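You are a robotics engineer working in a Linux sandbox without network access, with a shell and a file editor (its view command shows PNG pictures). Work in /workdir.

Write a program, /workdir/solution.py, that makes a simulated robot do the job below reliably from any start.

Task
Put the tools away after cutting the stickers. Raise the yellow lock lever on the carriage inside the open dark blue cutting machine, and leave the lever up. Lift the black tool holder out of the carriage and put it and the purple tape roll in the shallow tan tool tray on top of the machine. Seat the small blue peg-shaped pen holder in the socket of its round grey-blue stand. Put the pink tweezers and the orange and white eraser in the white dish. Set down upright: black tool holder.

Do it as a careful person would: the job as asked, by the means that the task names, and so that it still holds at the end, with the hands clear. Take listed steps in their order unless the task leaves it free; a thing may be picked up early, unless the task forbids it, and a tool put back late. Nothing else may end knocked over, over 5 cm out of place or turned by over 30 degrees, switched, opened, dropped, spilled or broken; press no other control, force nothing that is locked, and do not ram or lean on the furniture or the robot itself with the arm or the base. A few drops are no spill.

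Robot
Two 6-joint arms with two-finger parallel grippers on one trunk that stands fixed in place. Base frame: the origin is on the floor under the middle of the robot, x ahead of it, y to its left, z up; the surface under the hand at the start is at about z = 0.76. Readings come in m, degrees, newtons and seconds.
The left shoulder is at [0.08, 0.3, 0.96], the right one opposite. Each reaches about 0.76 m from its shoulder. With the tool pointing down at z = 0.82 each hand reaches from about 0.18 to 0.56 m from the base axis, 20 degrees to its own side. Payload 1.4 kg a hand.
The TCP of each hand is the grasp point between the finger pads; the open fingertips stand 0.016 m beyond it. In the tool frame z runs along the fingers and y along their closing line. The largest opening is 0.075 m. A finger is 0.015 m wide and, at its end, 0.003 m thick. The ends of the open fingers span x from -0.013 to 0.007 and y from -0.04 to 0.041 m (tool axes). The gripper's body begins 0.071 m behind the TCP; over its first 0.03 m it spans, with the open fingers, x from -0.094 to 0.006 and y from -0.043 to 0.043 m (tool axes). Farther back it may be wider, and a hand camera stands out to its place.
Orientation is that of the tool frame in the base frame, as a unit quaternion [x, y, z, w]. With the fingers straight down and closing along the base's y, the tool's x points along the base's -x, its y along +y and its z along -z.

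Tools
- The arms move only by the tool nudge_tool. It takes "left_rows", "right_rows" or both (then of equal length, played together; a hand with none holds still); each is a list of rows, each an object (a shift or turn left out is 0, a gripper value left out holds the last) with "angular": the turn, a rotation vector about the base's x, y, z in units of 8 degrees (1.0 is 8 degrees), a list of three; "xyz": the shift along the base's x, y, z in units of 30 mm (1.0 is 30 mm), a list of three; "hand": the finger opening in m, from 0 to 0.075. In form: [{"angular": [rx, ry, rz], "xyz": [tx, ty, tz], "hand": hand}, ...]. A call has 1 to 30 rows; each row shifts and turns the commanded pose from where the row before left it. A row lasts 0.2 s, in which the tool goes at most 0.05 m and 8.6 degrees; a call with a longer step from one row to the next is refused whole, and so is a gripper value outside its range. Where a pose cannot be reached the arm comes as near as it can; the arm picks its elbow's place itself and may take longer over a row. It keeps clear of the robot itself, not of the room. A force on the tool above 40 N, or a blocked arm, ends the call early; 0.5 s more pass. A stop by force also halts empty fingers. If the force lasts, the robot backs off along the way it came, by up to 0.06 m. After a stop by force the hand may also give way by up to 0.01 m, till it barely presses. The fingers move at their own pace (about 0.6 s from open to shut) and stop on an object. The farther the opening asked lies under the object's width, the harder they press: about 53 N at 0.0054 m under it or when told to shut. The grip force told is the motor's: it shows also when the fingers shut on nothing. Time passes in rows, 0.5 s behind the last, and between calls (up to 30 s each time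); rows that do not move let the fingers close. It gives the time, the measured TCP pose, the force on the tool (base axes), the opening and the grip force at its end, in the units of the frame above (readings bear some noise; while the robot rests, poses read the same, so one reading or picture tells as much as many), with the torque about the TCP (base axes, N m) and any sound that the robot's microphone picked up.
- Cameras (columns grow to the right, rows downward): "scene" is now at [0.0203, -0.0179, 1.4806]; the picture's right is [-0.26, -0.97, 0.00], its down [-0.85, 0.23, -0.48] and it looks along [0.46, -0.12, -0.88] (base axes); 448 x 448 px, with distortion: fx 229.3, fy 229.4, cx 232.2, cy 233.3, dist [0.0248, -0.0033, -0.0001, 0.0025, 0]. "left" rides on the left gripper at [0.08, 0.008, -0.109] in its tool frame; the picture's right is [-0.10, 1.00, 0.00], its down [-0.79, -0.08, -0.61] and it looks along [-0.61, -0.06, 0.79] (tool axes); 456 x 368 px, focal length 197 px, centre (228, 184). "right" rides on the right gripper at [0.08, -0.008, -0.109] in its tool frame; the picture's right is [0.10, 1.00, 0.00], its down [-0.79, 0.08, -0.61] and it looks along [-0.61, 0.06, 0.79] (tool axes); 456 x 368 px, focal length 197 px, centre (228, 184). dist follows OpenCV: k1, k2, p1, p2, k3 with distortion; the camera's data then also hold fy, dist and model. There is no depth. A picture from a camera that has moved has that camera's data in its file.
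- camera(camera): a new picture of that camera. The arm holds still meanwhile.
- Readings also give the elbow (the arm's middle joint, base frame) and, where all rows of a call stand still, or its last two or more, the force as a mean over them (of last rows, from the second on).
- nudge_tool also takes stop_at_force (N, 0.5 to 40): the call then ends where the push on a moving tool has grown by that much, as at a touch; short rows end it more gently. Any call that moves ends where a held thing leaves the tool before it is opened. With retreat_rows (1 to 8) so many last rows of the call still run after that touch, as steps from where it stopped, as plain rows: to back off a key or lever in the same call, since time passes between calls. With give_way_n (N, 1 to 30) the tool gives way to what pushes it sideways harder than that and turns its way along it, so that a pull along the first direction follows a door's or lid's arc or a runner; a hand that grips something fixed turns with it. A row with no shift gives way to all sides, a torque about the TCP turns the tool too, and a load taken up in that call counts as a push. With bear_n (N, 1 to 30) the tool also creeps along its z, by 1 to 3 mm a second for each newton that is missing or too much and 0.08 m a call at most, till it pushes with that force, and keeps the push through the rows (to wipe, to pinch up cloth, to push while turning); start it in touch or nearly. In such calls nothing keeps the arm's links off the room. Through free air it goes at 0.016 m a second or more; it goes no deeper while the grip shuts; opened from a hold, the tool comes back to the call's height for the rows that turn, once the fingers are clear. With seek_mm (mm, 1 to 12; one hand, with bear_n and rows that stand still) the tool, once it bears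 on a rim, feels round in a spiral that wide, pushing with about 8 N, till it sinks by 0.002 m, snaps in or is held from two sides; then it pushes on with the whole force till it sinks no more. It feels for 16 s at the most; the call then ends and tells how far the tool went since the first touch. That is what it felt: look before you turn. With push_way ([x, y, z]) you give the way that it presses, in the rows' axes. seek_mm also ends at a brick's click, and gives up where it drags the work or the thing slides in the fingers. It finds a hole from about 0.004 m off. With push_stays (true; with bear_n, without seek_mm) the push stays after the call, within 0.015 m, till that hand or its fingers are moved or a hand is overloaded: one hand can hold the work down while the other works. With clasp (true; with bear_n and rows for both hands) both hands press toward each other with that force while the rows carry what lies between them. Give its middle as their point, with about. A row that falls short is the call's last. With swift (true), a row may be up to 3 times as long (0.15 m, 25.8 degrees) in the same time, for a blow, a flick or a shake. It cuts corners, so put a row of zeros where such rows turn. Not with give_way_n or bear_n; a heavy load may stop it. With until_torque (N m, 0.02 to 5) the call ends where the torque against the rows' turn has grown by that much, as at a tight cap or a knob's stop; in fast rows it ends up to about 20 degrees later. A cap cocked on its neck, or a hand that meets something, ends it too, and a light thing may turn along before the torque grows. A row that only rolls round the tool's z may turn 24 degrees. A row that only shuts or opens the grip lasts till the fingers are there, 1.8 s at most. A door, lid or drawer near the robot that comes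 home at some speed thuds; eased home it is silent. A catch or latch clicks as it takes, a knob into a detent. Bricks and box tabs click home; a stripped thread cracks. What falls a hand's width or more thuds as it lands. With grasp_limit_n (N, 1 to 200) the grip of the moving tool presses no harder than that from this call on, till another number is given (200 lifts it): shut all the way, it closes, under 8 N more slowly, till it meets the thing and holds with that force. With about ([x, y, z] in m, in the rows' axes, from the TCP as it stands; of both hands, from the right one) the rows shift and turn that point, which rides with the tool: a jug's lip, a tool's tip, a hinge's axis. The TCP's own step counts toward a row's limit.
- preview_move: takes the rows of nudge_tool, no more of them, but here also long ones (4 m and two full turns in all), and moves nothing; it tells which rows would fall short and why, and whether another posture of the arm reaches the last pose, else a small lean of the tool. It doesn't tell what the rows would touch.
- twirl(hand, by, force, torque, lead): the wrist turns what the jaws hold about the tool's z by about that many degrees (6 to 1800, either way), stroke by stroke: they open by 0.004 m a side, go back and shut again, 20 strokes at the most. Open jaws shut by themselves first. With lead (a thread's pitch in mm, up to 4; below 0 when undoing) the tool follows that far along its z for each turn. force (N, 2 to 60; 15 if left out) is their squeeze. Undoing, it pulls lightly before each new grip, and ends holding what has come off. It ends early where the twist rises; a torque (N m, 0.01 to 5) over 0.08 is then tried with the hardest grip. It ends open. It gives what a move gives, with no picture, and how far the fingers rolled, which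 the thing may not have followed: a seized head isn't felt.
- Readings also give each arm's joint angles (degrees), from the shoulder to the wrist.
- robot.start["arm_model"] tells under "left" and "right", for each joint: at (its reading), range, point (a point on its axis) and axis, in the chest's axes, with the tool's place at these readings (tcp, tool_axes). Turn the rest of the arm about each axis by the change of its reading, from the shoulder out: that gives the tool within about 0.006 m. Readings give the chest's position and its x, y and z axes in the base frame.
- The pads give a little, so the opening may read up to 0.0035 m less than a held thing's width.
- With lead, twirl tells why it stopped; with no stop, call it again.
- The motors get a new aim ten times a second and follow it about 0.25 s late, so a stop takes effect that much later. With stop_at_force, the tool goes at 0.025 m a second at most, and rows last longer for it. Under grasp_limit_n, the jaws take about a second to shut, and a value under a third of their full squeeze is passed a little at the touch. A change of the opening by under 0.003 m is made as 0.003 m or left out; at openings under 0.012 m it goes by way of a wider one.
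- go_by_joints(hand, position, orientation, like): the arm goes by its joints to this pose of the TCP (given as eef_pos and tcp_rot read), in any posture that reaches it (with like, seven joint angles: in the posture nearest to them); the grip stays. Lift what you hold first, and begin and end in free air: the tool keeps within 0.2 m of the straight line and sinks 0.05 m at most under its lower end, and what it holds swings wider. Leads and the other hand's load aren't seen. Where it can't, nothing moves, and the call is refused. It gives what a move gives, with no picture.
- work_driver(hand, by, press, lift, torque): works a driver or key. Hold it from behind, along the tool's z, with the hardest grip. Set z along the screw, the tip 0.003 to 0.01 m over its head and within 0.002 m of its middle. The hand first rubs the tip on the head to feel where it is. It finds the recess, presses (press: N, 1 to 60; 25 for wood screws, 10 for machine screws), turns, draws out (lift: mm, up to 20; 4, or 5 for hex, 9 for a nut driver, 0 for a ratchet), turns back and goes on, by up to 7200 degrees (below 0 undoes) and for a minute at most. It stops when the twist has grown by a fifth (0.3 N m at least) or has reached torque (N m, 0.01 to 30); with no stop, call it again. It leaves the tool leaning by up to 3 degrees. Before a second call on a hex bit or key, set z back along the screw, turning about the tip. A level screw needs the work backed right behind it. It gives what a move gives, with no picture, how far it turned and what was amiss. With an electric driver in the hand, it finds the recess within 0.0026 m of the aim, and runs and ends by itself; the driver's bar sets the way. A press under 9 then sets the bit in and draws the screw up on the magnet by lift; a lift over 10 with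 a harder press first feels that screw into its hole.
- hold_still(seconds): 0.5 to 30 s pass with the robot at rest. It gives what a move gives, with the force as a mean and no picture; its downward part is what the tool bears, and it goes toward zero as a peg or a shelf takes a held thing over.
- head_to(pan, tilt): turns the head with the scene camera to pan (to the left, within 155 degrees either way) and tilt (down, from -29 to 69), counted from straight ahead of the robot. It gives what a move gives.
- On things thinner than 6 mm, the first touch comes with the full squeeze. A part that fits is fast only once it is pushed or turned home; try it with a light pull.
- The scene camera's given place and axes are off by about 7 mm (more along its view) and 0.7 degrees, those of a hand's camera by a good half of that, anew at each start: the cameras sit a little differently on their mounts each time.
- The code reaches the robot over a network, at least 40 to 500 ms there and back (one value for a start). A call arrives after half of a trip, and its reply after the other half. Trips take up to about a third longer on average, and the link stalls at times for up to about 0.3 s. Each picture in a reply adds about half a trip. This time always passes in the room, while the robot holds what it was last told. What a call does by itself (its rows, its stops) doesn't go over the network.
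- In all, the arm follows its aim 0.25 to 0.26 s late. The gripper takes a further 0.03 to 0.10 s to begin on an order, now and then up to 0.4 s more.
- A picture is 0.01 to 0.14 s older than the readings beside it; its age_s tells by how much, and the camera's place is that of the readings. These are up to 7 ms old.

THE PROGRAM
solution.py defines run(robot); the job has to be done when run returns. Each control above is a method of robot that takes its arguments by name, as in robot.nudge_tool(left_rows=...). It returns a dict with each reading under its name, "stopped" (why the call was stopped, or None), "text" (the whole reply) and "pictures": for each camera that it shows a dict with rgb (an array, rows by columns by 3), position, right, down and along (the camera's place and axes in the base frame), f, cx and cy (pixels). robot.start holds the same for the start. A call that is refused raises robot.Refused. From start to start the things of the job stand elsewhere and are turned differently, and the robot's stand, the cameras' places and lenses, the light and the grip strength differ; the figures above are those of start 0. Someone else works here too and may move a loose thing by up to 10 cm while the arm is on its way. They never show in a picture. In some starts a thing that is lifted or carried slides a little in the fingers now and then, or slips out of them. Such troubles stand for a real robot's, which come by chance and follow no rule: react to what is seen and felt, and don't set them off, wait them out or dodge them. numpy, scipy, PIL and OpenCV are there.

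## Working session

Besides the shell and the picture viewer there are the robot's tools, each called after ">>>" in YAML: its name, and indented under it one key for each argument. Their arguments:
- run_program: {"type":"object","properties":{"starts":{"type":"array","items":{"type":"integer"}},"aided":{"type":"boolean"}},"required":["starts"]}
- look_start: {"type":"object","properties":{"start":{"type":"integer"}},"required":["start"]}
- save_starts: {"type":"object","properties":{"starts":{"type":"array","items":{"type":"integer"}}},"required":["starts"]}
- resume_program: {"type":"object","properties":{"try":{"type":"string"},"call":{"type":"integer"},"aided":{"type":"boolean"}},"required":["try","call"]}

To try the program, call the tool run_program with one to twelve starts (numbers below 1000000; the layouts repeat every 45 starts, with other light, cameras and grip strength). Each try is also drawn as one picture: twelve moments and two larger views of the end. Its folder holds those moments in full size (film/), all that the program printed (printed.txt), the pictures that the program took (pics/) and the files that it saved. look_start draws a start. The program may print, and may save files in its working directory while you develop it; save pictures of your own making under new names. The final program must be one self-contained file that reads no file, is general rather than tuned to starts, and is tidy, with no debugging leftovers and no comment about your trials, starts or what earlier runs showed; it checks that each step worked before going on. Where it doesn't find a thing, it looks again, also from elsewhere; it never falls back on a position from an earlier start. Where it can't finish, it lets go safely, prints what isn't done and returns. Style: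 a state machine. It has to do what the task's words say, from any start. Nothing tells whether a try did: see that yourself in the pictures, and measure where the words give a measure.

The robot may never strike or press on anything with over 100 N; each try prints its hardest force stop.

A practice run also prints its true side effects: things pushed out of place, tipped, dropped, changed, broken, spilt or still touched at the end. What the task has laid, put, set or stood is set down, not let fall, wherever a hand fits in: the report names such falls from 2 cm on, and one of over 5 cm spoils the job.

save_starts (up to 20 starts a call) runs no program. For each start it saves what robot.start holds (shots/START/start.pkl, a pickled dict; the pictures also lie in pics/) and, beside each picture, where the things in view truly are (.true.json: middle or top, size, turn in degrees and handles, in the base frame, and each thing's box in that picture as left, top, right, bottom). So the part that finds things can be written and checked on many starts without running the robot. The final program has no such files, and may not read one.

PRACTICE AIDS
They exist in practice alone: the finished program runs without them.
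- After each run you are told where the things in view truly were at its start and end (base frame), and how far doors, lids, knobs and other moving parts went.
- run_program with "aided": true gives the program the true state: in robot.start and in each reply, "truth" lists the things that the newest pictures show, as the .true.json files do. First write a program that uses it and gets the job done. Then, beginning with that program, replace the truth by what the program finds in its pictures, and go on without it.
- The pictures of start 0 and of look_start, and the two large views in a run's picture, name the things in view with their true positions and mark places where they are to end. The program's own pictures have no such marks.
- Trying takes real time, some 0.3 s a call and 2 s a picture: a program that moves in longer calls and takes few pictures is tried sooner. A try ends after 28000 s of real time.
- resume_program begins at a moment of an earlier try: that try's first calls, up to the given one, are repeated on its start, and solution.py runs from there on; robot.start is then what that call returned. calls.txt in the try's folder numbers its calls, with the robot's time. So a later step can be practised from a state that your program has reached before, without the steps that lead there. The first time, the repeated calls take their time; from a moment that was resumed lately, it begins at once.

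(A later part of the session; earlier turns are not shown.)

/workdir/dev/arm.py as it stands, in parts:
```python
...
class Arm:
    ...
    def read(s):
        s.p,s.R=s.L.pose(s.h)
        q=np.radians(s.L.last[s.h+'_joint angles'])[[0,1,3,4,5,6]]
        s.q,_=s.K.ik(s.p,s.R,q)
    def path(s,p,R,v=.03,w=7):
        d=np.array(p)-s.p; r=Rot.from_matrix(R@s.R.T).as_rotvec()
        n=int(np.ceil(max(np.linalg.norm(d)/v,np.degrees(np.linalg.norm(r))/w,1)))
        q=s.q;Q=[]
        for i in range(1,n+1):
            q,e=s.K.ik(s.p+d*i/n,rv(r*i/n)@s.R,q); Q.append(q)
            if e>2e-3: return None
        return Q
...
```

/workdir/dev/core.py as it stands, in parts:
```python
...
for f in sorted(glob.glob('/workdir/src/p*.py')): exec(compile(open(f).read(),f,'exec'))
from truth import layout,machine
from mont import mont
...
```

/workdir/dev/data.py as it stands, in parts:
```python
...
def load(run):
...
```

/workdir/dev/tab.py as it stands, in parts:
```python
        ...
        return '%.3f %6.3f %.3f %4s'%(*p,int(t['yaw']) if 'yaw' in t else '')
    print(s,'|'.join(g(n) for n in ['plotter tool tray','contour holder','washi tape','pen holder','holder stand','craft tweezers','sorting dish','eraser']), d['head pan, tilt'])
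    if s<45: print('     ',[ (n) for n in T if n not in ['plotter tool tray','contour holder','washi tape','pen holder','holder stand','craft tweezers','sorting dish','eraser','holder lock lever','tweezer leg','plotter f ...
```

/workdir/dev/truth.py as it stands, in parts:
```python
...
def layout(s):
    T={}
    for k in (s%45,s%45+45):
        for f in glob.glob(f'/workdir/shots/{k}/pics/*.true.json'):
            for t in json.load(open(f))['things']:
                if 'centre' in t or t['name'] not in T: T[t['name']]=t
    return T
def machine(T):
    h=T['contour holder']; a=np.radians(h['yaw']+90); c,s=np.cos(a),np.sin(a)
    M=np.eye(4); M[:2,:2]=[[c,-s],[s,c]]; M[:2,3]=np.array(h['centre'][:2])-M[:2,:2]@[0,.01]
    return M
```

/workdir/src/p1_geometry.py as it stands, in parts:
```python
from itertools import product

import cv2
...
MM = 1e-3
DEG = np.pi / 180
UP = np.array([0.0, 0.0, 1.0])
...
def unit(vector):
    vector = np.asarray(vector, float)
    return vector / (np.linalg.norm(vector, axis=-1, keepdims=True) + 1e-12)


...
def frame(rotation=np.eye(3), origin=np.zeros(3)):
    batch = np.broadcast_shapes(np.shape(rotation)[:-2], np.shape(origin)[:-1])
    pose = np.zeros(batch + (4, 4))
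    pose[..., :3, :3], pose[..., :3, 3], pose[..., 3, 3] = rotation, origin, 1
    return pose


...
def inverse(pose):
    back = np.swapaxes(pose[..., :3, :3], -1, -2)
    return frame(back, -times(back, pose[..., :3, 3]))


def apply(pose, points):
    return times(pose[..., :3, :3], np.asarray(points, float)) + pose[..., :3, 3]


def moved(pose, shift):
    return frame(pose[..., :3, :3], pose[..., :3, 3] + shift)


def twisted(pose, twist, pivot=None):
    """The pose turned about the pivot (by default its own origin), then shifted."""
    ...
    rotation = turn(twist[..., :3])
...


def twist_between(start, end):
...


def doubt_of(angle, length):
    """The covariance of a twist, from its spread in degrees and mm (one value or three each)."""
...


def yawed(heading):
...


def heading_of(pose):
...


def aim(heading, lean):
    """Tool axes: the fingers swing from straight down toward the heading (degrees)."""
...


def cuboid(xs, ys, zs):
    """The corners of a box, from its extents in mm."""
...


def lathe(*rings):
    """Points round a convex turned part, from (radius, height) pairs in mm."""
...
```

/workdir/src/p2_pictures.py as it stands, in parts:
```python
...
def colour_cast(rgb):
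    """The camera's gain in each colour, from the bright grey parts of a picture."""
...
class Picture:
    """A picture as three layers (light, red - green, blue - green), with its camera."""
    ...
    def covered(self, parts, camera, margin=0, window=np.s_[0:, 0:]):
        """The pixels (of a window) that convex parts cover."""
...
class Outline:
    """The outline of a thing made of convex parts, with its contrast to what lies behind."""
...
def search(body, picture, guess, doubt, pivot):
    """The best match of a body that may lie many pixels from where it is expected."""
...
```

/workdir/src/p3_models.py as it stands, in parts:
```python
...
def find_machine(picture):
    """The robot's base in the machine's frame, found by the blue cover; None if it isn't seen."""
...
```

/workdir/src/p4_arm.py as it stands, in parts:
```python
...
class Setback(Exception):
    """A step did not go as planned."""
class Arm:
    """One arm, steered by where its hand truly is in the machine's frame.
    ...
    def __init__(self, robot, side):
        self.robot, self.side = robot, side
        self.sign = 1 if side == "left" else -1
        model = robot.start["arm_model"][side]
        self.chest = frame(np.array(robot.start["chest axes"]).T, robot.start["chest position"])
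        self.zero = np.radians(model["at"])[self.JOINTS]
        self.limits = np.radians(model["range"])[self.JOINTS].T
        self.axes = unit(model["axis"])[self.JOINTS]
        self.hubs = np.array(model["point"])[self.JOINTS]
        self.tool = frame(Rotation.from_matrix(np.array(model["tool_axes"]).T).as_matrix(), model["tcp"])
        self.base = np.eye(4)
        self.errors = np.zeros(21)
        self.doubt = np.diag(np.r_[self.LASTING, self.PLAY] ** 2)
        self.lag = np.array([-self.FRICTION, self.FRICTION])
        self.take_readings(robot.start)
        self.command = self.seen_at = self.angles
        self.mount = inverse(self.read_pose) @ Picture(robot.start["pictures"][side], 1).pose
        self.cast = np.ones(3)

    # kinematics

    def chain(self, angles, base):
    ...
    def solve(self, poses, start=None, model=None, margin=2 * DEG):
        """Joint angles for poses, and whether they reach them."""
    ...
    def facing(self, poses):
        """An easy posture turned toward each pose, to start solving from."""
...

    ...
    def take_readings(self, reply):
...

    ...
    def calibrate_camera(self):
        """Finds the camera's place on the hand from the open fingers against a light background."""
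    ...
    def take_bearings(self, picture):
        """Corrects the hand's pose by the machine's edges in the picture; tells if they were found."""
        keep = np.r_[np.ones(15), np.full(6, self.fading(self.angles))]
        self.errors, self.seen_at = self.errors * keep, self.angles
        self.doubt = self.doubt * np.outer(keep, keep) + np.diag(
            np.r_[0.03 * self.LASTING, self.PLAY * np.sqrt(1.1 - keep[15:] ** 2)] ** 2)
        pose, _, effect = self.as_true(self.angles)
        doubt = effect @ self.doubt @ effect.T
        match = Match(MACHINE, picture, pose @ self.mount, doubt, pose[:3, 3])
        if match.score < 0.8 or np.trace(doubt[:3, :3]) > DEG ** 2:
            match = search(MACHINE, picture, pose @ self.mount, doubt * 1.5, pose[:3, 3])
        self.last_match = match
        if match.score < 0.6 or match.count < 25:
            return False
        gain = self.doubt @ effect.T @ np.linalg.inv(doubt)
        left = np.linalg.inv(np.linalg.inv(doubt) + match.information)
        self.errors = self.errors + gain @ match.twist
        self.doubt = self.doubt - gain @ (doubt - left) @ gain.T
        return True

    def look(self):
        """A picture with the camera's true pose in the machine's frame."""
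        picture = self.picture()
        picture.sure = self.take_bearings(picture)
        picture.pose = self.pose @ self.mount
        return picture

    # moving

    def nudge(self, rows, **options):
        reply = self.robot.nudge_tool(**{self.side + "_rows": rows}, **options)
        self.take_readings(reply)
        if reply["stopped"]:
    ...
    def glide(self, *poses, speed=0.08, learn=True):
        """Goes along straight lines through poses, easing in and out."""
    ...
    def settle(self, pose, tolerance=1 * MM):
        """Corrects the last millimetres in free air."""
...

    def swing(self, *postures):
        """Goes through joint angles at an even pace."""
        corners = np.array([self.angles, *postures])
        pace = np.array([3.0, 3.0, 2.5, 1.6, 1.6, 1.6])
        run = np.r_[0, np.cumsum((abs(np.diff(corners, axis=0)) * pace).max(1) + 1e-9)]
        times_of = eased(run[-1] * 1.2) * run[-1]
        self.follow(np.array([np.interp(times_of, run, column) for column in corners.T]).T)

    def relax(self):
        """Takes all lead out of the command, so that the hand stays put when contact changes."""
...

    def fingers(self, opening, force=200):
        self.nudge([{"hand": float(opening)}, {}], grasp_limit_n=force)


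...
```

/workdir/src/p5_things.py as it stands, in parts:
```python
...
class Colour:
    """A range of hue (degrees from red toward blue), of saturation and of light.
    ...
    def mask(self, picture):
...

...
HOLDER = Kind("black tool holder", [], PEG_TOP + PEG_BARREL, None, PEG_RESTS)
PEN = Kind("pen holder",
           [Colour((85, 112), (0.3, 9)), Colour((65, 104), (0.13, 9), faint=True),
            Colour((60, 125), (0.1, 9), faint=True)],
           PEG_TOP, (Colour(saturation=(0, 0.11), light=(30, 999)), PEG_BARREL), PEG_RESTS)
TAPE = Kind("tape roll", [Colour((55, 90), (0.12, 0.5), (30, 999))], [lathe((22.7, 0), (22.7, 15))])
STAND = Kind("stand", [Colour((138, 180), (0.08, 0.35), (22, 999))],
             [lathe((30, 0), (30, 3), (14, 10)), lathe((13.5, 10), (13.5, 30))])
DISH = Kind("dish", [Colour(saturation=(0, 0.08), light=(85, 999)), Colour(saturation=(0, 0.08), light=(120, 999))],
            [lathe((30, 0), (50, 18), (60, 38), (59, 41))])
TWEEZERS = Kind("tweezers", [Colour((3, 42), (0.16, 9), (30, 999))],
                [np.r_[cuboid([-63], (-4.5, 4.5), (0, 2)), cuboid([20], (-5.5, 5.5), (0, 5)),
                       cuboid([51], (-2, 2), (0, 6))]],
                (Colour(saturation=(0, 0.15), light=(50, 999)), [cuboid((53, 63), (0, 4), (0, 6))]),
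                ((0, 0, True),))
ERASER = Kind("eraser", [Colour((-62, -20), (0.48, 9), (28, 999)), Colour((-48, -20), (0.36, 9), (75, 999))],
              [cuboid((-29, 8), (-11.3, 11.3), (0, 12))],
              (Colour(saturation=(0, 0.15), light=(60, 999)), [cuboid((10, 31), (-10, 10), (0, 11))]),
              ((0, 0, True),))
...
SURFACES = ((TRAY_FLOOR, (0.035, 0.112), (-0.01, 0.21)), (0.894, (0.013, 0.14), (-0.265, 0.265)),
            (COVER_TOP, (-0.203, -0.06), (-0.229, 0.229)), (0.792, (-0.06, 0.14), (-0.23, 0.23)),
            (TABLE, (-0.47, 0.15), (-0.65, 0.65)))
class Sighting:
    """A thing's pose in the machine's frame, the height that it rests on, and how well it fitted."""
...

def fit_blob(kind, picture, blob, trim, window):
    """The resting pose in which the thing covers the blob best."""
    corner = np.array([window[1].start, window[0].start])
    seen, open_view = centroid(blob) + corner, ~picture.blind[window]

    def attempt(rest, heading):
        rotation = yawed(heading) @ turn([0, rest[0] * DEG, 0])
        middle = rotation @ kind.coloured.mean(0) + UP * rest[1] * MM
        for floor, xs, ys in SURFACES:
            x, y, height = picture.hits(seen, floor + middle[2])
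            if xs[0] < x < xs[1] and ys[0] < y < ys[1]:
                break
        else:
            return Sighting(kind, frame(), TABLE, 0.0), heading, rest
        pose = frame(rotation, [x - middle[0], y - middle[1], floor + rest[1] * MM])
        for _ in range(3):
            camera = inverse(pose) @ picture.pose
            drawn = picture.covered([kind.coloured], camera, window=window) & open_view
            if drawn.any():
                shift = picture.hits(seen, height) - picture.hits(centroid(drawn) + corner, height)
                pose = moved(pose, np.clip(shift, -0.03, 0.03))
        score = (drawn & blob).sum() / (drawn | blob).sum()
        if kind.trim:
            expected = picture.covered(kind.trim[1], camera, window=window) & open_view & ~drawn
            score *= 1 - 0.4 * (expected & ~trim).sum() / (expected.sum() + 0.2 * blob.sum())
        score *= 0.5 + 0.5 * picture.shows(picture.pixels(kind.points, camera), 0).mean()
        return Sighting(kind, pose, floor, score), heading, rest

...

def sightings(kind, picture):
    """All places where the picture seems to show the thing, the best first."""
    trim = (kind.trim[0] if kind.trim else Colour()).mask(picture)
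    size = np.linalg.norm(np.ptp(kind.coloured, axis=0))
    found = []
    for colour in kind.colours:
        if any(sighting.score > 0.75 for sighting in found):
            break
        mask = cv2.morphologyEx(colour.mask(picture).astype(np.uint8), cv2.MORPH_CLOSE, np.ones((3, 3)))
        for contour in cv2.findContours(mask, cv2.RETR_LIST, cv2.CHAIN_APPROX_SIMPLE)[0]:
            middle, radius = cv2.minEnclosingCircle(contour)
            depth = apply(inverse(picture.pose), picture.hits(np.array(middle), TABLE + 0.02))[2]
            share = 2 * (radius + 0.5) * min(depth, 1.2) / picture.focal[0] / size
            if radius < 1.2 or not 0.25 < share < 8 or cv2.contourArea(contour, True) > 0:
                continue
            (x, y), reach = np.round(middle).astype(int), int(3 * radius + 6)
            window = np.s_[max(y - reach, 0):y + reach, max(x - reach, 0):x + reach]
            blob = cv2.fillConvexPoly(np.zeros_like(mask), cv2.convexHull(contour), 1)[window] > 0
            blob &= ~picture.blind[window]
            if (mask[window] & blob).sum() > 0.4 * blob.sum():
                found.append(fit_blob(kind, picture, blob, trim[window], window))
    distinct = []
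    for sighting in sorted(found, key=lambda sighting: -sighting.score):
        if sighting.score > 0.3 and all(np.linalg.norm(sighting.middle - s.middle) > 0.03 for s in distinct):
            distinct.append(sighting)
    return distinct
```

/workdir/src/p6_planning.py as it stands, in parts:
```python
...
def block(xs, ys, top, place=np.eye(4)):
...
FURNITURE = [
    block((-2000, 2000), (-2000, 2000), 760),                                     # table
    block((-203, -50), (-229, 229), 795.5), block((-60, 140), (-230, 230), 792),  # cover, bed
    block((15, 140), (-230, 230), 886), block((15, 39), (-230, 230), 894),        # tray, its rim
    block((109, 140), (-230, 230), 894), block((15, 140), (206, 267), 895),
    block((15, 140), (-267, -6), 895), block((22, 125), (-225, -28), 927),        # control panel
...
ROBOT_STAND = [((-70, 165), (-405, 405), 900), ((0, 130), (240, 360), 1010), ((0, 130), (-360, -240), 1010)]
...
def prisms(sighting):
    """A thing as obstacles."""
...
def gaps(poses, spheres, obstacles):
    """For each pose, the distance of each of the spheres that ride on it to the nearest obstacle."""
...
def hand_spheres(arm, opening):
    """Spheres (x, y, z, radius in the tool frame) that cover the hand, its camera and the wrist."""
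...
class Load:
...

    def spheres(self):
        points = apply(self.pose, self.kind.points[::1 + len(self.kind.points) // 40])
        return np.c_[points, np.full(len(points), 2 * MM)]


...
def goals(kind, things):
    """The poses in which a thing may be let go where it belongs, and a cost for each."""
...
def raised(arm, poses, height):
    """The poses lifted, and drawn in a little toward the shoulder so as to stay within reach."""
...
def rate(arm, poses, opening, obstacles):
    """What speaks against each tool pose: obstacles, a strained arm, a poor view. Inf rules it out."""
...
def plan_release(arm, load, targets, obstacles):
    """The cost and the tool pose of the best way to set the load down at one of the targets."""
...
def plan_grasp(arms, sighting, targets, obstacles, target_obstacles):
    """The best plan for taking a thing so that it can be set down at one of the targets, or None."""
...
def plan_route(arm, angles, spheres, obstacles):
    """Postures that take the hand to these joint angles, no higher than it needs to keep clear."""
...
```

```bash
cd /workdir; python - <<'E'
s=open('src/p1_geometry.py').read()
s=s.replace("from itertools import product\n","from collections import Counter\nfrom itertools import product\n")
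open('src/p1_geometry.py','w').write(s)

s=open('src/p5_things.py').read()
s=s.replace("def fit_blob(kind, picture, blob, trim, window):","def fit_blob(kind, picture, blob, trim, window, surfaces):").replace("in SURFACES:\n            x, y, height","in surfaces:\n            x, y, height")
s=s.replace("def sightings(kind, picture):","def sightings(kind, picture, surfaces=SURFACES):").replace("trim[window], window))","trim[window], window, surfaces))")
s+='''

def level(height):
    """One endless level surface."""
    return ((height, (-9, 9), (-9, 9)),)


LEVER_COLOUR = Colour((-85, -52), (0.25, 9), (25, 999))
LEVER_PARTS = [cuboid((-13.7, -2), (-6.9, -2.1), (840, 848.7)), cuboid((-14.5, 0), (-8.3, -0.7), (835.7, 840.7))]
CARRIAGE = Outline([cuboid((17, 22), (-14, 33), (818, 866))], (0.7, 0, 0))


def lever_angle(picture, shift):
    """How far the lock lever stands open (degrees), given the carriage's shift along y; None if unseen."""
    parts = LEVER_PARTS + [cuboid((0, 13), (-8.3, -0.7), (835.7, 840.7))]
    camera = moved(picture.pose, [0, -shift, 0])
    near = picture.covered([cuboid((-16, 18), (-36, 2), (832, 852))], camera, 2)
    yellow = LEVER_COLOUR.mask(picture) & near
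    fits = []
    for angle in range(0, LEVER_OPEN + 1, 5):
        swing = twisted(frame(), np.r_[UP * angle * DEG, 0, 0, 0], LEVER_PIVOT)
        drawn = picture.covered([apply(swing, part) for part in parts], camera) & ~picture.blind
        fits.append(((drawn & yellow).sum() / max((drawn | yellow).sum(), 1), angle))
    return max(fits)[1] if max(fits)[0] > 0.3 else None


def peg_match(kind, picture, camera, doubt):
    """A peg's outline matched from a guess of the camera's pose in its frame."""
    contrasts = ((-0.5, 0, 0),) if kind is HOLDER else ((0.4, 0, -0.1), (-0.4, 0, 0), (0, -0.1, 0.25))
    return max((search(Outline(kind.all_parts, contrast), picture, camera, doubt, 0.04 * UP)
                for contrast in contrasts), key=lambda match: match.score)


def seen_in_dish(kind, picture, dish):
    """Whether most of the thing's colour shows inside the dish's rim."""
    inside = picture.covered([apply(dish.pose, lathe((58, 40)))], picture.pose)
    colour = np.any([colour.mask(picture) for colour in kind.colours], axis=0)
    resting = moved(dish.pose, 0.015 * UP)
    area = np.mean([picture.covered([apply(resting @ frame(yawed(heading)), kind.coloured)], picture.pose).sum()
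                    for heading in (0, 45, 90, 135)])
    return (colour & inside).sum() > 0.25 * area
'''
open('src/p5_things.py','w').write(s)

s=open('src/p4_arm.py').read()
s=s.replace("        self.last_match = match\n","        self.last_match = match  # dev\n")
s=s.replace("        self.cast = np.ones(3)\n","        self.cast = np.ones(3)\n        self.load = None\n        self.oriented = False\n")
s=s.replace('''        picture = self.picture()
        picture.sure = self.take_bearings(picture)
        picture.pose = self.pose @ self.mount
''','''        picture = self.picture()
        if self.load:
            self.load.examine(picture, self.mount)
            picture.blind |= picture.covered(self.load.kind.all_parts, inverse(self.load.pose) @ self.mount, 4)
        before = self.pose  # dev
        picture.sure = self.take_bearings(picture)
        trace("  look", self.side, picture.sure, "%.2f" % self.last_match.score, self.last_match.count, fmt(before, self.pose))  # dev
        self.oriented |= picture.sure
        picture.pose = self.pose @ self.mount
''')
s=s.replace('''    def swing(self''','''    def touch_down(self, pose, beyond):
        """Sinks to the pose, and at most that much farther, until something bears the hand."""
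        for depth in np.arange(2 * MM, beyond + MM, 3 * MM):
            self.glide(moved(pose, -depth * UP), speed=0.02, learn=False)
            trace("  touch", depth, fmt(pose, self.pose))  # dev
            if self.pose[2, 3] - pose[2, 3] + depth > 3.5 * MM:
                break

    def swing(self''')
s=s.replace('''    def fingers(self''','''    def reset_command(self):
        """Makes the command known again after a stop."""
        self.take_readings(self.robot.go_by_joints(
            hand=self.side, position=self.read_pose[:3, 3].tolist(),
            orientation=Rotation.from_matrix(self.read_pose[:3, :3]).as_quat().tolist(),
            like=np.insert(np.degrees(self.angles), 2, 0).tolist()))

    def holds(self):
        return self.load is not None and -5 * MM < self.opening - self.load.grip.width < 4 * MM

    def fingers(self''')
open('src/p4_arm.py','w').write(s)

s=open('src/p6_planning.py').read()
s=s.replace('''    def spheres(self):''','''    def examine(self, picture, mount):
        """Measures how a peg sits in the fingers."""
        if self.kind in (HOLDER, PEN):
            match = peg_match(self.kind, picture, inverse(self.pose) @ mount, doubt_of((0.7, 4, 0), (2, 0.7, 2.5)))
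            trace("  in hand %.2f" % match.score, match.count, match.twist * ([1 / DEG] * 3 + [1e3] * 3))  # dev

    def spheres(self):''')
open('src/p6_planning.py','w').write(s)
E
cat > src/p7_job.py <<'E'


# ---------------------------------------------------------------- the job

CHORES = {HOLDER: "the tray", TAPE: "the tray", PEN: "its stand", TWEEZERS: "the dish", ERASER: "the dish"}
CONTAINERS = {PEN: STAND, TWEEZERS: DISH, ERASER: DISH}
LEVER = "lever"
MOST_TRIES = 6

# The fingertip's way (mm) in behind the lever's tab, and round the pivot with it.
LEVER_APPROACH = np.array([(-40, 10, 855), (-20, 6, 845.5), (-10.5, 5, 845)]) * MM
LEVER_SWEEP = np.array([(-10, -4, 845), (-8.5, -11, 844.5), (-5.5, -17, 844), (-1, -22, 844), (5, -25, 844),
                        (10, -26, 844)]) * MM
# The holder's way (mm) out of the sleeve, clear of the housing's lip above it.
SLEEVE_EXIT = np.array([(0, 0, 21), (-3, 0, 30), (-7, 0, 37), (-35, 0, 48)]) * MM


def distance(one, other):
    return np.linalg.norm((one.middle - other.middle)[:2])


class Job:
    """The state machine: each state is a method that returns the next one."""

    def __init__(self, robot):
        self.robot = robot
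        self.arms = [Arm(robot, "left"), Arm(robot, "right")]
        self.direction = robot.start["head pan, tilt"][0]
        self.located = False
        self.carriage = 0.0
        self.things = {HOLDER: Sighting(HOLDER, frame(origin=SLEEVE), SLEEVE[2], 1)}
        self.done, self.tries = set(), Counter()
        self.chore = self.arm = self.plan = self.release = None

    def run(self):
        state = self.prepare
        while state:
            trace("==", state.__name__, getattr(self.chore, "name", self.chore))  # dev
            try:
                state = state()
            except (Setback, self.robot.Refused) as trouble:
                print("Setback:", trouble)
                trace("SETBACK", trouble)  # dev
                self.tries[self.chore] += 1
                state = self.recover if self.tries[self.chore] < 2 * MOST_TRIES else None
        self.report()

    def report(self):
        if LEVER not in self.done:
            print("Not done: the lock lever is not up.")
        for kind, place in CHORES.items():
            if kind not in self.done:
                print(f"Not done: the {kind.name} is not in {place}.")

    # states

    def prepare(self):
        for arm in self.arms:
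            arm.glide(moved(arm.pose, 0.1 * UP), speed=0.15)
            for heading, lean in ((0, 60), (30 * arm.sign, 70), (-20 * arm.sign, 75)):
                arm.swing(arm.solve(frame(aim(heading, lean), [0.45, 0.33 * arm.sign, 1.1]))[0])
                if arm.calibrate_camera():
                    break
            self.park(arm)
        return self.survey

    def survey(self):
        """Looks over the table with the head, with both arms out of the way."""
        for arm in self.arms:
            self.park(arm)
        for pan, tilt in ((0, 54), (-20, 48), (20, 60), (-45, 50), (45, 50)):
            self.robot.head_to(pan=self.direction + pan, tilt=tilt)
            shot = self.robot.camera(camera="scene")["pictures"]["scene"]
            picture = Picture(shot, colour_cast(shot["rgb"]))
            if self.place_head_camera(picture):
                for kind in (DISH, STAND, TAPE, ERASER, TWEEZERS, PEN):
                    if kind not in self.done and not (kind is STAND and PEN in self.done):
                        self.notice(kind, picture, 0.5)
                if len(self.things) == 7:
                    break
        return self.choose if self.located else None

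    def choose(self):
        """Takes up the first step that is still open."""
        for self.chore in (LEVER, *CHORES):
            locked = self.chore is HOLDER and LEVER not in self.done
            if self.chore not in self.done and self.tries[self.chore] < MOST_TRIES and not locked:
                return self.unlock if self.chore is LEVER else self.approach
        return None

    def unlock(self):
        """Swings the lock lever open with the tips of the shut fingers."""
        rotations = aim(*np.array(list(product(range(-45, -14, 5), range(49, 62, 3)))).T)
        poses = frame(rotations, LEVER_APPROACH[1] - rotations @ [0, 0, 0.016])
        costs = [rate(arm, poses, 0, self.obstacles()) + abs(twist_between(poses, frame(aim(-20, 55)))[:, :3]).sum(1) * 6
                 for arm in self.arms]
        side, number = np.unravel_index(np.argmin(costs), np.shape(costs))
        arm, rotation = self.arms[side], rotations[number]
        self.arm = arm

        def tip_at(points):
            return frame(rotation, points + [0, self.carriage, 0] - rotation @ [0, 0, 0.016])

        self.view(SLEEVE)
        self.travel(tip_at(LEVER_APPROACH[0] + [-0.03, 0, 0.04]))
        arm.look()
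        arm.fingers(0, 20)
        arm.glide(tip_at(LEVER_APPROACH[0]))
        for _ in range(3):
            angle = lever_angle(self.find_carriage(), self.carriage)
            trace("lever angle", angle)  # dev
            if angle is None:
                raise Setback("the lock lever can't be seen")
            if angle >= LEVER_OPEN - 10:
                self.done.add(LEVER)
                return self.choose
            for point in LEVER_APPROACH[1:]:
                arm.glide(tip_at(point), speed=0.025)
                self.find_carriage()
                arm.settle(tip_at(point))
            arm.glide(*tip_at(LEVER_SWEEP), speed=0.015, learn=False)
            arm.glide(*tip_at(np.array([(-0.02, -0.02, 0.848), LEVER_APPROACH[0]])), speed=0.04)
        raise Setback("the lock lever did not open")

    def approach(self):
        """Brings the open hand over the thing, following it if it has been moved."""
        kind = self.chore
        for needed in (kind, CONTAINERS.get(kind, kind)):
            if needed not in self.things:
                self.hunt(needed)
        self.make_plan(self.arms)
        if self.arm is not self.plan.arm and self.arm:
            self.park(self.arm)
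        self.arm = arm = self.plan.arm
        if self.things[kind].in_sleeve:
            if not arm.oriented:
                self.view(SLEEVE)
            return self.extract
        planned = self.things[kind]
        self.find(kind, self.view(planned.middle))
        for _ in range(4):
            if self.has_moved(planned, 0.015):
                planned = self.things[kind]
                self.make_plan([arm])
            self.travel(raised(arm, self.grasp_pose(), 0.06))
            arm.fingers(self.plan.load.grip.opening)
            self.find(kind, arm.look())
            if not self.has_moved(planned, 0.015):
                return self.grasp
        raise Setback(f"the {kind.name} does not keep still")

    def extract(self):
        """Takes the holder by its head and draws it out of the sleeve."""
        arm = self.arm
        self.travel(moved(self.grasp_pose(), [-0.045, 0, 0.02]))
        arm.fingers(self.plan.load.grip.opening)
        self.find_carriage()
        arm.glide(moved(self.grasp_pose(), [-0.02, 0, 0.006]), speed=0.03)
        self.find_carriage()
        arm.settle(moved(self.grasp_pose(), [-0.02, 0, 0.006]))
        arm.glide(moved(self.grasp_pose(), 2 * MM * UP), speed=0.02)
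        arm.look()
        arm.settle(self.grasp_pose(), 0.8 * MM)
        self.close_on_thing()
        start = arm.pose
        arm.glide(moved(start, SLEEVE_EXIT[0]), speed=0.015, learn=False)
        trace("  lifted", fmt(start, arm.pose))  # dev
        if arm.pose[2, 3] - start[2, 3] < 0.008:
            arm.glide(start, speed=0.02, learn=False)
            self.let_go()
            self.done.discard(LEVER)
            raise Setback("the holder does not come out")
        arm.glide(*moved(start, SLEEVE_EXIT[1:]), speed=0.02, learn=False)
        return self.carry

    def grasp(self):
        arm, kind, planned = self.arm, self.chore, self.things[self.chore]
        arm.glide(raised(arm, self.grasp_pose(), 0.022), speed=0.05)
        self.find(kind, arm.look())
        if self.has_moved(planned, 0.008):
            return self.approach
        arm.settle(raised(arm, self.grasp_pose(), 0.022), 1.5 * MM)
        if kind in (HOLDER, PEN):
            arm.glide(self.grasp_pose(), speed=0.025)
            arm.settle(self.grasp_pose())
        else:
            arm.glide(moved(self.grasp_pose(), 6 * MM * UP), speed=0.025)
            arm.settle(moved(self.grasp_pose(), 6 * MM * UP), 1.5 * MM)
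            arm.touch_down(self.grasp_pose(), 0.011)
        self.close_on_thing()
        arm.glide(raised(arm, arm.pose, 0.045), speed=0.04, learn=False)
        return self.carry

    def carry(self):
        """Brings the thing over its place, following the stand or the dish if that has been moved."""
        arm, container = self.arm, CONTAINERS.get(self.chore)
        for _ in range(4):
            self.check_grip()
            planned = self.things.get(container)
            self.release = plan_release(arm, arm.load, goals(self.chore, self.things), self.obstacles(True))[1]
            if self.release is None:
                raise Setback(f"the {self.chore.name} can't be set down from this grip")
            self.travel(raised(arm, self.release, 0.05 if container else 0.035))
            self.check_grip()
            picture = arm.look()
            if not container:
                return self.set_down
            self.find(container, picture)
            if not self.has_moved(planned, 0.015):
                self.release = moved(self.release, self.things[container].middle - planned.middle)
                return self.set_down
        raise Setback(f"the {container.name} does not keep still")

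    def set_down(self):
        arm, kind = self.arm, self.chore
        height = 0.031 if kind is PEN else 0.008
        arm.glide(moved(self.release, height * UP), speed=0.04)
        if kind in (HOLDER, PEN):
            picture = arm.look()
            if kind is PEN:
                planned = self.things[STAND]
                self.find(STAND, picture)
                if self.has_moved(planned, 0.008):
                    return self.carry
                self.release = moved(self.release, self.things[STAND].middle - planned.middle)
        arm.settle(moved(self.release, height * UP), 1.2 * MM)
        self.check_grip()
        arm.touch_down(self.release, 0.008)
        self.things[kind] = Sighting(kind, arm.pose @ arm.load.pose, self.release[2, 3], 1)
        self.let_go()
        return self.check

    def check(self):
        """Looks whether the thing is where it belongs, and whether its neighbour still is."""
        kind = self.chore
        picture = self.view(self.things[kind].middle)
        for other in CHORES:
            if other is kind or (other in self.done and CHORES[other] == CHORES[kind]):
                placed = self.is_placed(other, picture)
                trace("placed", other.name, placed)  # dev
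                self.done.add(other)
        return self.survey

    def recover(self):
        """Gets the hand back into free air, and goes on with what it holds or looks anew."""
        return None

    # seeing

    def place_head_camera(self, picture):
        """Gives the head camera's picture its pose in the machine's frame; tells if that worked."""
        if not self.located:
            base = find_machine(picture)
            if base is None:
                return False
            for arm in self.arms:
                arm.base = base
            x, y, _ = apply(inverse(base), [-0.15, 0, 0])
            self.direction, self.located = np.arctan2(y, x) / DEG, True
        match = search(MACHINE, picture, self.arms[0].base @ picture.pose, doubt_of(0.7, 8), SLEEVE)
        picture.pose = match.camera
        return match.score > 0.5

    def notice(self, kind, picture, least):
        """Takes the likeliest sighting of the thing in the picture as its place; tells if there is one."""
        known = self.things.get(kind)

        def merit(sighting):
            if any(distance(sighting, other) < 0.02 and other.score > sighting.score
                   for other in self.things.values() if other.kind is not kind):
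                return 0
            if known:
                return sighting.score - 3 * max(distance(sighting, known) - 0.12, 0)
            return sighting.score - 0.3 * (sighting.middle[0] > -0.03 or sighting.floor != TABLE)

        best = max(sightings(kind, picture), key=merit, default=None)
        if best is None or merit(best) < least:
            trace("  not seen", kind.name, best and (best.score, best.middle))  # dev
            return False
        if known and kind in (TWEEZERS, ERASER) and best.pose[:3, 0] @ known.pose[:3, 0] < -0.9 \
                and best.score < known.score:
            best = Sighting(kind, best.pose @ frame(yawed(180)), best.floor, known.score)
        self.things[kind] = best
        trace_thing(self, best)  # dev
        return True

    def find(self, kind, picture):
        if not self.notice(kind, picture, 0.55):
            raise Setback(f"the {kind.name} is not where it was")

    def hunt(self, kind):
        raise Setback(f"the {kind.name} can't be found")

    def has_moved(self, earlier, tolerance):
        now = self.things[earlier.kind]
        return distance(now, earlier) > tolerance or np.linalg.norm(twist_between(earlier.pose, now.pose)[:3]) > 0.2

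    def find_carriage(self):
        """A close picture of the carriage, from which its place along the rail is measured."""
        picture = self.arm.look()
        match = search(CARRIAGE, picture, moved(picture.pose, [0, -self.carriage, 0]), doubt_of(0, (0, 4, 0)), SLEEVE)
        trace("  carriage %.2f" % match.score, match.count, match.twist[4] * 1e3)  # dev
        return picture

    def is_placed(self, kind, picture):
        released = self.things[kind]
        if kind is HOLDER:
            pose = frame(origin=[*released.pose[:2, 3], TRAY_FLOOR])
            match = peg_match(kind, picture, inverse(pose) @ picture.pose, doubt_of(0, (5, 5, 1)))
            trace("  holder match %.2f" % match.score, match.count, match.twist[3:] * 1e3)  # dev
            return match.score > 0.6
        if kind is TAPE:
            return any((abs(seen.middle[:2] - [0.074, 0.1]) < [0.02, 0.09]).all() and seen.score > 0.5
                       for seen in sightings(kind, picture, level(TRAY_FLOOR)))
        if kind is PEN:
            return any(distance(seen, self.things[STAND]) < 0.006 and seen.upright
                       for seen in sightings(kind, picture, level(TABLE + 4 * MM)))
        return seen_in_dish(kind, picture, self.things[DISH])

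    # planning

    def obstacles(self, at_goal=False):
        """All that the hand must keep clear of, apart from the thing that it is to handle."""
        apart = [self.chore] + [TWEEZERS] * (at_goal and self.chore is ERASER and TWEEZERS in self.done)
        return (FURNITURE + [block(*extent, self.arms[0].base) for extent in ROBOT_STAND]
                + [row for kind, thing in self.things.items() if kind not in apart for row in prisms(thing)])

    def make_plan(self, arms):
        self.plan = plan_grasp(arms, self.things[self.chore], goals(self.chore, self.things),
                               self.obstacles(), self.obstacles(True))
        if self.plan is None:
            raise Setback(f"there is no way to take the {self.chore.name}")
        trace("plan", self.plan.arm.side, describe(self.grasp_pose()))  # dev

    def grasp_pose(self):
        return self.things[self.chore].pose @ self.plan.tool

    # moving

    def travel(self, pose):
        arm = self.arm
        angles, reached = arm.solve(pose, arm.facing(pose))
        if not reached:
            raise Setback(f"the {arm.side} arm can't reach there")
        self.go(arm, angles)
        trace("  travelled", describe(pose), pose[:3, 3] * 1e3, fmt(pose, arm.pose))  # dev

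    def go(self, arm, angles):
        spheres, obstacles = hand_spheres(arm, arm.opening), self.obstacles()
        if arm.load:
            spheres = np.r_[spheres, arm.load.spheres()]
        elif self.chore in self.things:
            obstacles += prisms(self.things[self.chore])
        arm.swing(*plan_route(arm, angles, spheres, obstacles))

    def park(self, arm):
        """Takes the arm aside, out of the head camera's view of the work."""
        heading = arm.sign * (65 + max(0, arm.sign * self.direction))
        pose = frame(aim(heading, 10), apply(arm.chest, arm.hubs[0]) * [1, 1, 0] + yawed(heading) @ [0.29, 0, 1.0])
        angles = arm.solve(pose, arm.facing(arm.base @ pose), arm.as_read)[0]
        if abs(angles - arm.angles).max() > 15 * DEG:
            self.go(arm, angles) if self.located else arm.swing(angles)

    def view(self, point):
        """A picture of the point and of the machine, from well above."""
        arm = self.arm
        heading, lean, back = np.array(list(product(range(0, 360, 15), (10, 22, 34, 46), (0.06, 0.12, 0.18)))).T
        height = max(point[2] + 0.12, 0.93 if arm.oriented else 1.0)
        poses = frame(aim(heading, lean), point * [1, 1, 0] + height * UP - yawed(heading)[:, :, 0] * back[:, None])
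        seen = unit(apply(inverse(poses @ arm.mount), point))
        costs = rate(arm, poses, 0.075, self.obstacles()) + back * 10 + (np.maximum(seen[:, 1] - 0.1, -0.1) / 0.4) ** 2
        costs += 10 * (seen[:, 1] < -0.55) + 20 * np.maximum(0.03 - gaps(poses, hand_spheres(arm, 0.075), self.obstacles()).min(1), 0) / 0.03
        for _ in range(3):
            best = poses[costs.argmin()]
            self.travel(best)
            if arm.opening < 0.04:
                arm.fingers(0.075)
            picture = arm.look()
            if arm.oriented:
                return picture
            costs += 5 * (np.linalg.norm(twist_between(poses, best)[:, :3], axis=1) < 0.4)
        raise Setback(f"the {arm.side} hand's camera doesn't find the machine")

    def close_on_thing(self):
        arm = self.arm
        trace("  closing", fmt(self.grasp_pose(), arm.pose))  # dev
        arm.fingers(0, self.plan.load.grip.force)
        arm.load = self.plan.load
        trace("  closed %.1f" % (arm.opening * 1e3), fmt(self.grasp_pose(), arm.pose))  # dev
        self.check_grip()

    def check_grip(self):
        if not self.arm.holds():
            raise Setback(f"the {self.chore.name} is not in the fingers")

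    def let_go(self):
        """Opens the fingers without a jerk and draws them away."""
        arm, grip = self.arm, self.arm.load.grip
        arm.relax()
        arm.load = None
        arm.fingers(min(grip.width + (0.022 if self.chore in (HOLDER, PEN) else 0.008), 0.075))
        back = unit(UP - arm.pose[:3, 2])
        arm.glide(moved(arm.pose, 0.02 * back), speed=0.03, learn=False)
        arm.glide(moved(arm.pose, 0.03 * back), speed=0.06)


def run(robot):
    Job(robot).run()
E
cat > dev/tail.py <<'E'


# ---- development only
import pickle as _pickle, time as _time
np.set_printoptions(precision=1, suppress=True, linewidth=170)
_R = None
NAMES = {HOLDER:'contour holder',TAPE:'washi tape',PEN:'pen holder',TWEEZERS:'craft tweezers',ERASER:'eraser',STAND:'holder stand',DISH:'sorting dish'}
class _Rec:
    def __init__(s, robot):
        s._r=robot; s.start=robot.start; s.Refused=robot.Refused; s.L=[('start',{},robot.start)]; s.truth={}; s.t=0; s.M=None; s.note(robot.start); s.out=open('out.txt','w'); s.job=None
    def note(s,o):
        s.fresh=[]
        for t in o.get('truth',[]) or []:
            if 'centre' in t or 'centre' not in s.truth.get(t['name'],{}): s.truth[t['name']]=t; s.fresh.append(t['name'])
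        h=s.truth.get('craft plotter')
        if h and 'centre' in h and s.M is None:
            a=np.radians(h['yaw']+90); s.M=frame(yawed(h['yaw']+90),np.array([*h['centre'][:2],0])-yawed(h['yaw']+90)@[.032,0,0])
    def __getattr__(s,n):
        def f(**kw):
            o=getattr(s._r,n)(**kw); s.L.append((n,kw,o)); s.note(o); s.t=o.get('t',s.t)
            if 'heard' in o.get('text',''): trace('  heard',o['text'].split('heard')[1][:60].strip())
            if n=='camera' and s.job and s.job.arm and s.job.arm.side==kw['camera']:
                a=s.job.arm; o['est']=dict(mount=a.mount,load=a.load and (a.load.kind.name,a.load.pose),cast=a.cast,pose=a.pose,opening=a.opening)
                if a.load and NAMES[a.load.kind] in s.fresh and s.M is not None:
                    t=s.truth[NAMES[a.load.kind]]; P=a.pose@a.load.pose; e=Sighting(a.load.kind,P,0,0).middle-apply(inverse(s.M),t['centre'])
                    trace('  load err',e*1e3,'tilt est %.1f true'%np.degrees(np.arccos(min(1,P[2,2]))),t['tilt'],'w %.1f'%(a.opening*1e3))
            return o
        return f
def trace(*a):
    if _R: print('%3d %4.0f'%(len(_R.L)-1,_R.t),*a,file=_R.out,flush=True)
def fmt(a,b): return twist_between(a,b)*([1/DEG]*3+[1e3]*3)
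def describe(P):
    z=P[:3,2]; h=np.degrees(np.arctan2(-P[0,1],P[1,1])); l=np.degrees(np.arctan2(z[:2]@[np.cos(h*DEG),np.sin(h*DEG)],-z[2])); return '%.0f/%.0f'%(h,l)+('/r%.0f'%np.degrees(np.arcsin(P[2,1])) if abs(P[2,1])>.05 else '')
def trace_thing(job,s):
    t=_R.truth.get(NAMES[s.kind]) if _R else None; e=''
    if t and _R.M is not None and ('centre' in t or 'top' in t): e='err %s'%((s.middle-apply(inverse(_R.M),t.get('centre',t.get('top'))))[:2]*1e3)
    trace('  saw',s.kind.name,'%.2f'%s.score,np.round(s.middle*1e3).astype(int),'hd %.0f'%heading_of(s.pose),'' if s.upright else 'LYING',e)
def run(robot):
    global _R
    _R=_Rec(robot); t0=_time.process_time()
    try:
        _R.job=Job(_R); _R.job.run()
    except Exception:
        import traceback; trace(traceback.format_exc()); raise
    finally:
        trace('cpu %.0f'%(_time.process_time()-t0))
        if _R.M is not None:
            for k,n in NAMES.items():
                t=_R.truth.get(n,{})
                if 'centre' in t: trace('last',n,np.round(apply(inverse(_R.M),t['centre'])*1e3),t.get('tilt'))
        _pickle.dump(_R.L,open('log.pkl','wb'))
E
cat > dev/build.py <<'E'
import glob,sys
src=''.join(open(f).read() for f in sorted(glob.glob('/workdir/src/p*.py')))
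if sys.argv[1:]==['final']: src=''.join(l for l in src.splitlines(True) if not l.rstrip().endswith('# dev'))
else: src+=open('/workdir/dev/tail.py').read()
compile(src,'solution.py','exec'); open('/workdir/solution.py','w').write(src); print(len(src.splitlines()),'lines')
E
sed -i "s#^from truth import#exec(open('/workdir/dev/tail.py').read())\nfrom truth import#" dev/core.py; python dev/build.py; python -c "
import sys; sys.path.insert(0,'dev')
from core import *
for s in (0,7,25,2): T=layout(s); print(apply(inverse(machine(T)),T['craft plotter']['centre'])*1e3)"
```

```text
1582 lines
[ 32.  -0. 829.]Traceback (most recent call last):
  File "<string>", line 4, in <module>
    for s in (0,7,25,2): T=layout(s); print(apply(inverse(machine(T)),T['craft plotter']['centre'])*1e3)
                                                                      ~^^^^^^^^^^^^^^^^^
KeyError: 'craft plotter'
```

>>> run_program:
  starts: [7]
  aided: true

```text
start 7: the program ran to its end; ended at 770 s after 387 calls; force stops 0; side effects: none; picture: runs/010_start7/film.png
truly, at the start (base frame, m): washi tape middle [0.464, 0.474, 0.767], turned 81.0 degrees; plotter tool tray top [0.753, 0.15, 0.886], turned -90.0 degrees; holder lock lever middle [0.678, 0.046, 0.84], turned to 0.0 degrees (shut 0.0, open 75.0); contour holder middle [0.679, 0.06, 0.829], turned -90.0 degrees; pen holder middle [0.438, 0.232, 0.785], turned 30.0 degrees; holder stand top [0.44, 0.15, 0.764], turned -90.0 degrees; craft tweezers middle [0.441, -0.046, 0.761], turned -93.0 degrees; sorting dish middle [0.495, -0.294, 0.781], turned 115.0 degrees; eraser middle [0.359, -0.19, 0.766], turned -161.0 degrees; holder stand middle [0.44, 0.15, 0.775], turned -90.0 degrees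; tweezer leg middle [0.441, -0.039, 0.765], turned to -0.0 degrees (shut 0.0, open 3.0); plotter front cover middle [0.546, 0.05, 0.783], turned to 119.6 degrees (shut 0.0, open 120.0); notebook cover middle [0.712, -0.408, 0.772], turned to -0.0 degrees (shut 0.0, open 180.0); flowered notebook middle [0.712, -0.408, 0.765], turned -104.0 degrees; start key middle [0.721, -0.09, 0.91], slid to -0.0 (shut 0.0, open 0.002); plotter carriage middle [0.701, 0.059, 0.837], slid to 0.09 (shut -0.052, open 0.252)
truly, at the end (base frame, m): washi tape middle [0.752, 0.119, 0.893], turned 82.0 degrees; plotter tool tray top [0.753, 0.15, 0.886], turned -90.0 degrees; holder lock lever middle [0.688, 0.032, 0.84], turned to 75.0 degrees (shut 0.0, open 75.0); contour holder middle [0.751, 0.209, 0.911], turned -82.0 degrees; pen holder middle [0.451, 0.145, 0.789], turned 39.0 degrees; holder stand top [0.451, 0.146, 0.764], turned -90.0 degrees; craft tweezers middle [0.471, -0.309, 0.791], turned -136.0 degrees; sorting dish middle [0.495, -0.295, 0.781], turned 114.0 degrees; eraser middle [0.508, -0.311, 0.78], turned -141.0 degrees; tweezer leg middle [0.477, -0.303, 0.792], turned to -0.0 degrees (shut 0.0, open 3.0)
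truly, parts that move: holder lock lever turns from 0 (shut) to 75 (open) degrees: 0 at the start, 0 to 75 on the way, 75 at the end; tweezer leg turns from 0 (shut) to 3 (open) degrees: -0 at the start, -0 to -0 on the way, -0 at the end; plotter front cover turns from 0 (shut) to 120 (open) degrees: 119.6 at the start, 119.6 to 119.6 on the way, 119.6 at the end; notebook cover turns from 0 (shut) to 180 (open) degrees: -0 at the start, -0 to -0 on the way, -0 at the end; start key slides from 0 (shut) to 2 (open) mm: -0 at the start, -0 to -0 on the way, -0 at the end; plotter carriage slides from -52 (shut) to 252 (open) mm: 90 at the start, 90 to 92.5 on the way, 90.7 at the end; feed key slides from 0 (shut) to 2 (open) mm: -0 at the start, -0 to -0 on the way, -0 at the end; home key slides from 0 (shut) to 2 (open) mm: -0 at the start, -0 to -0 on the way, -0 at the end
```

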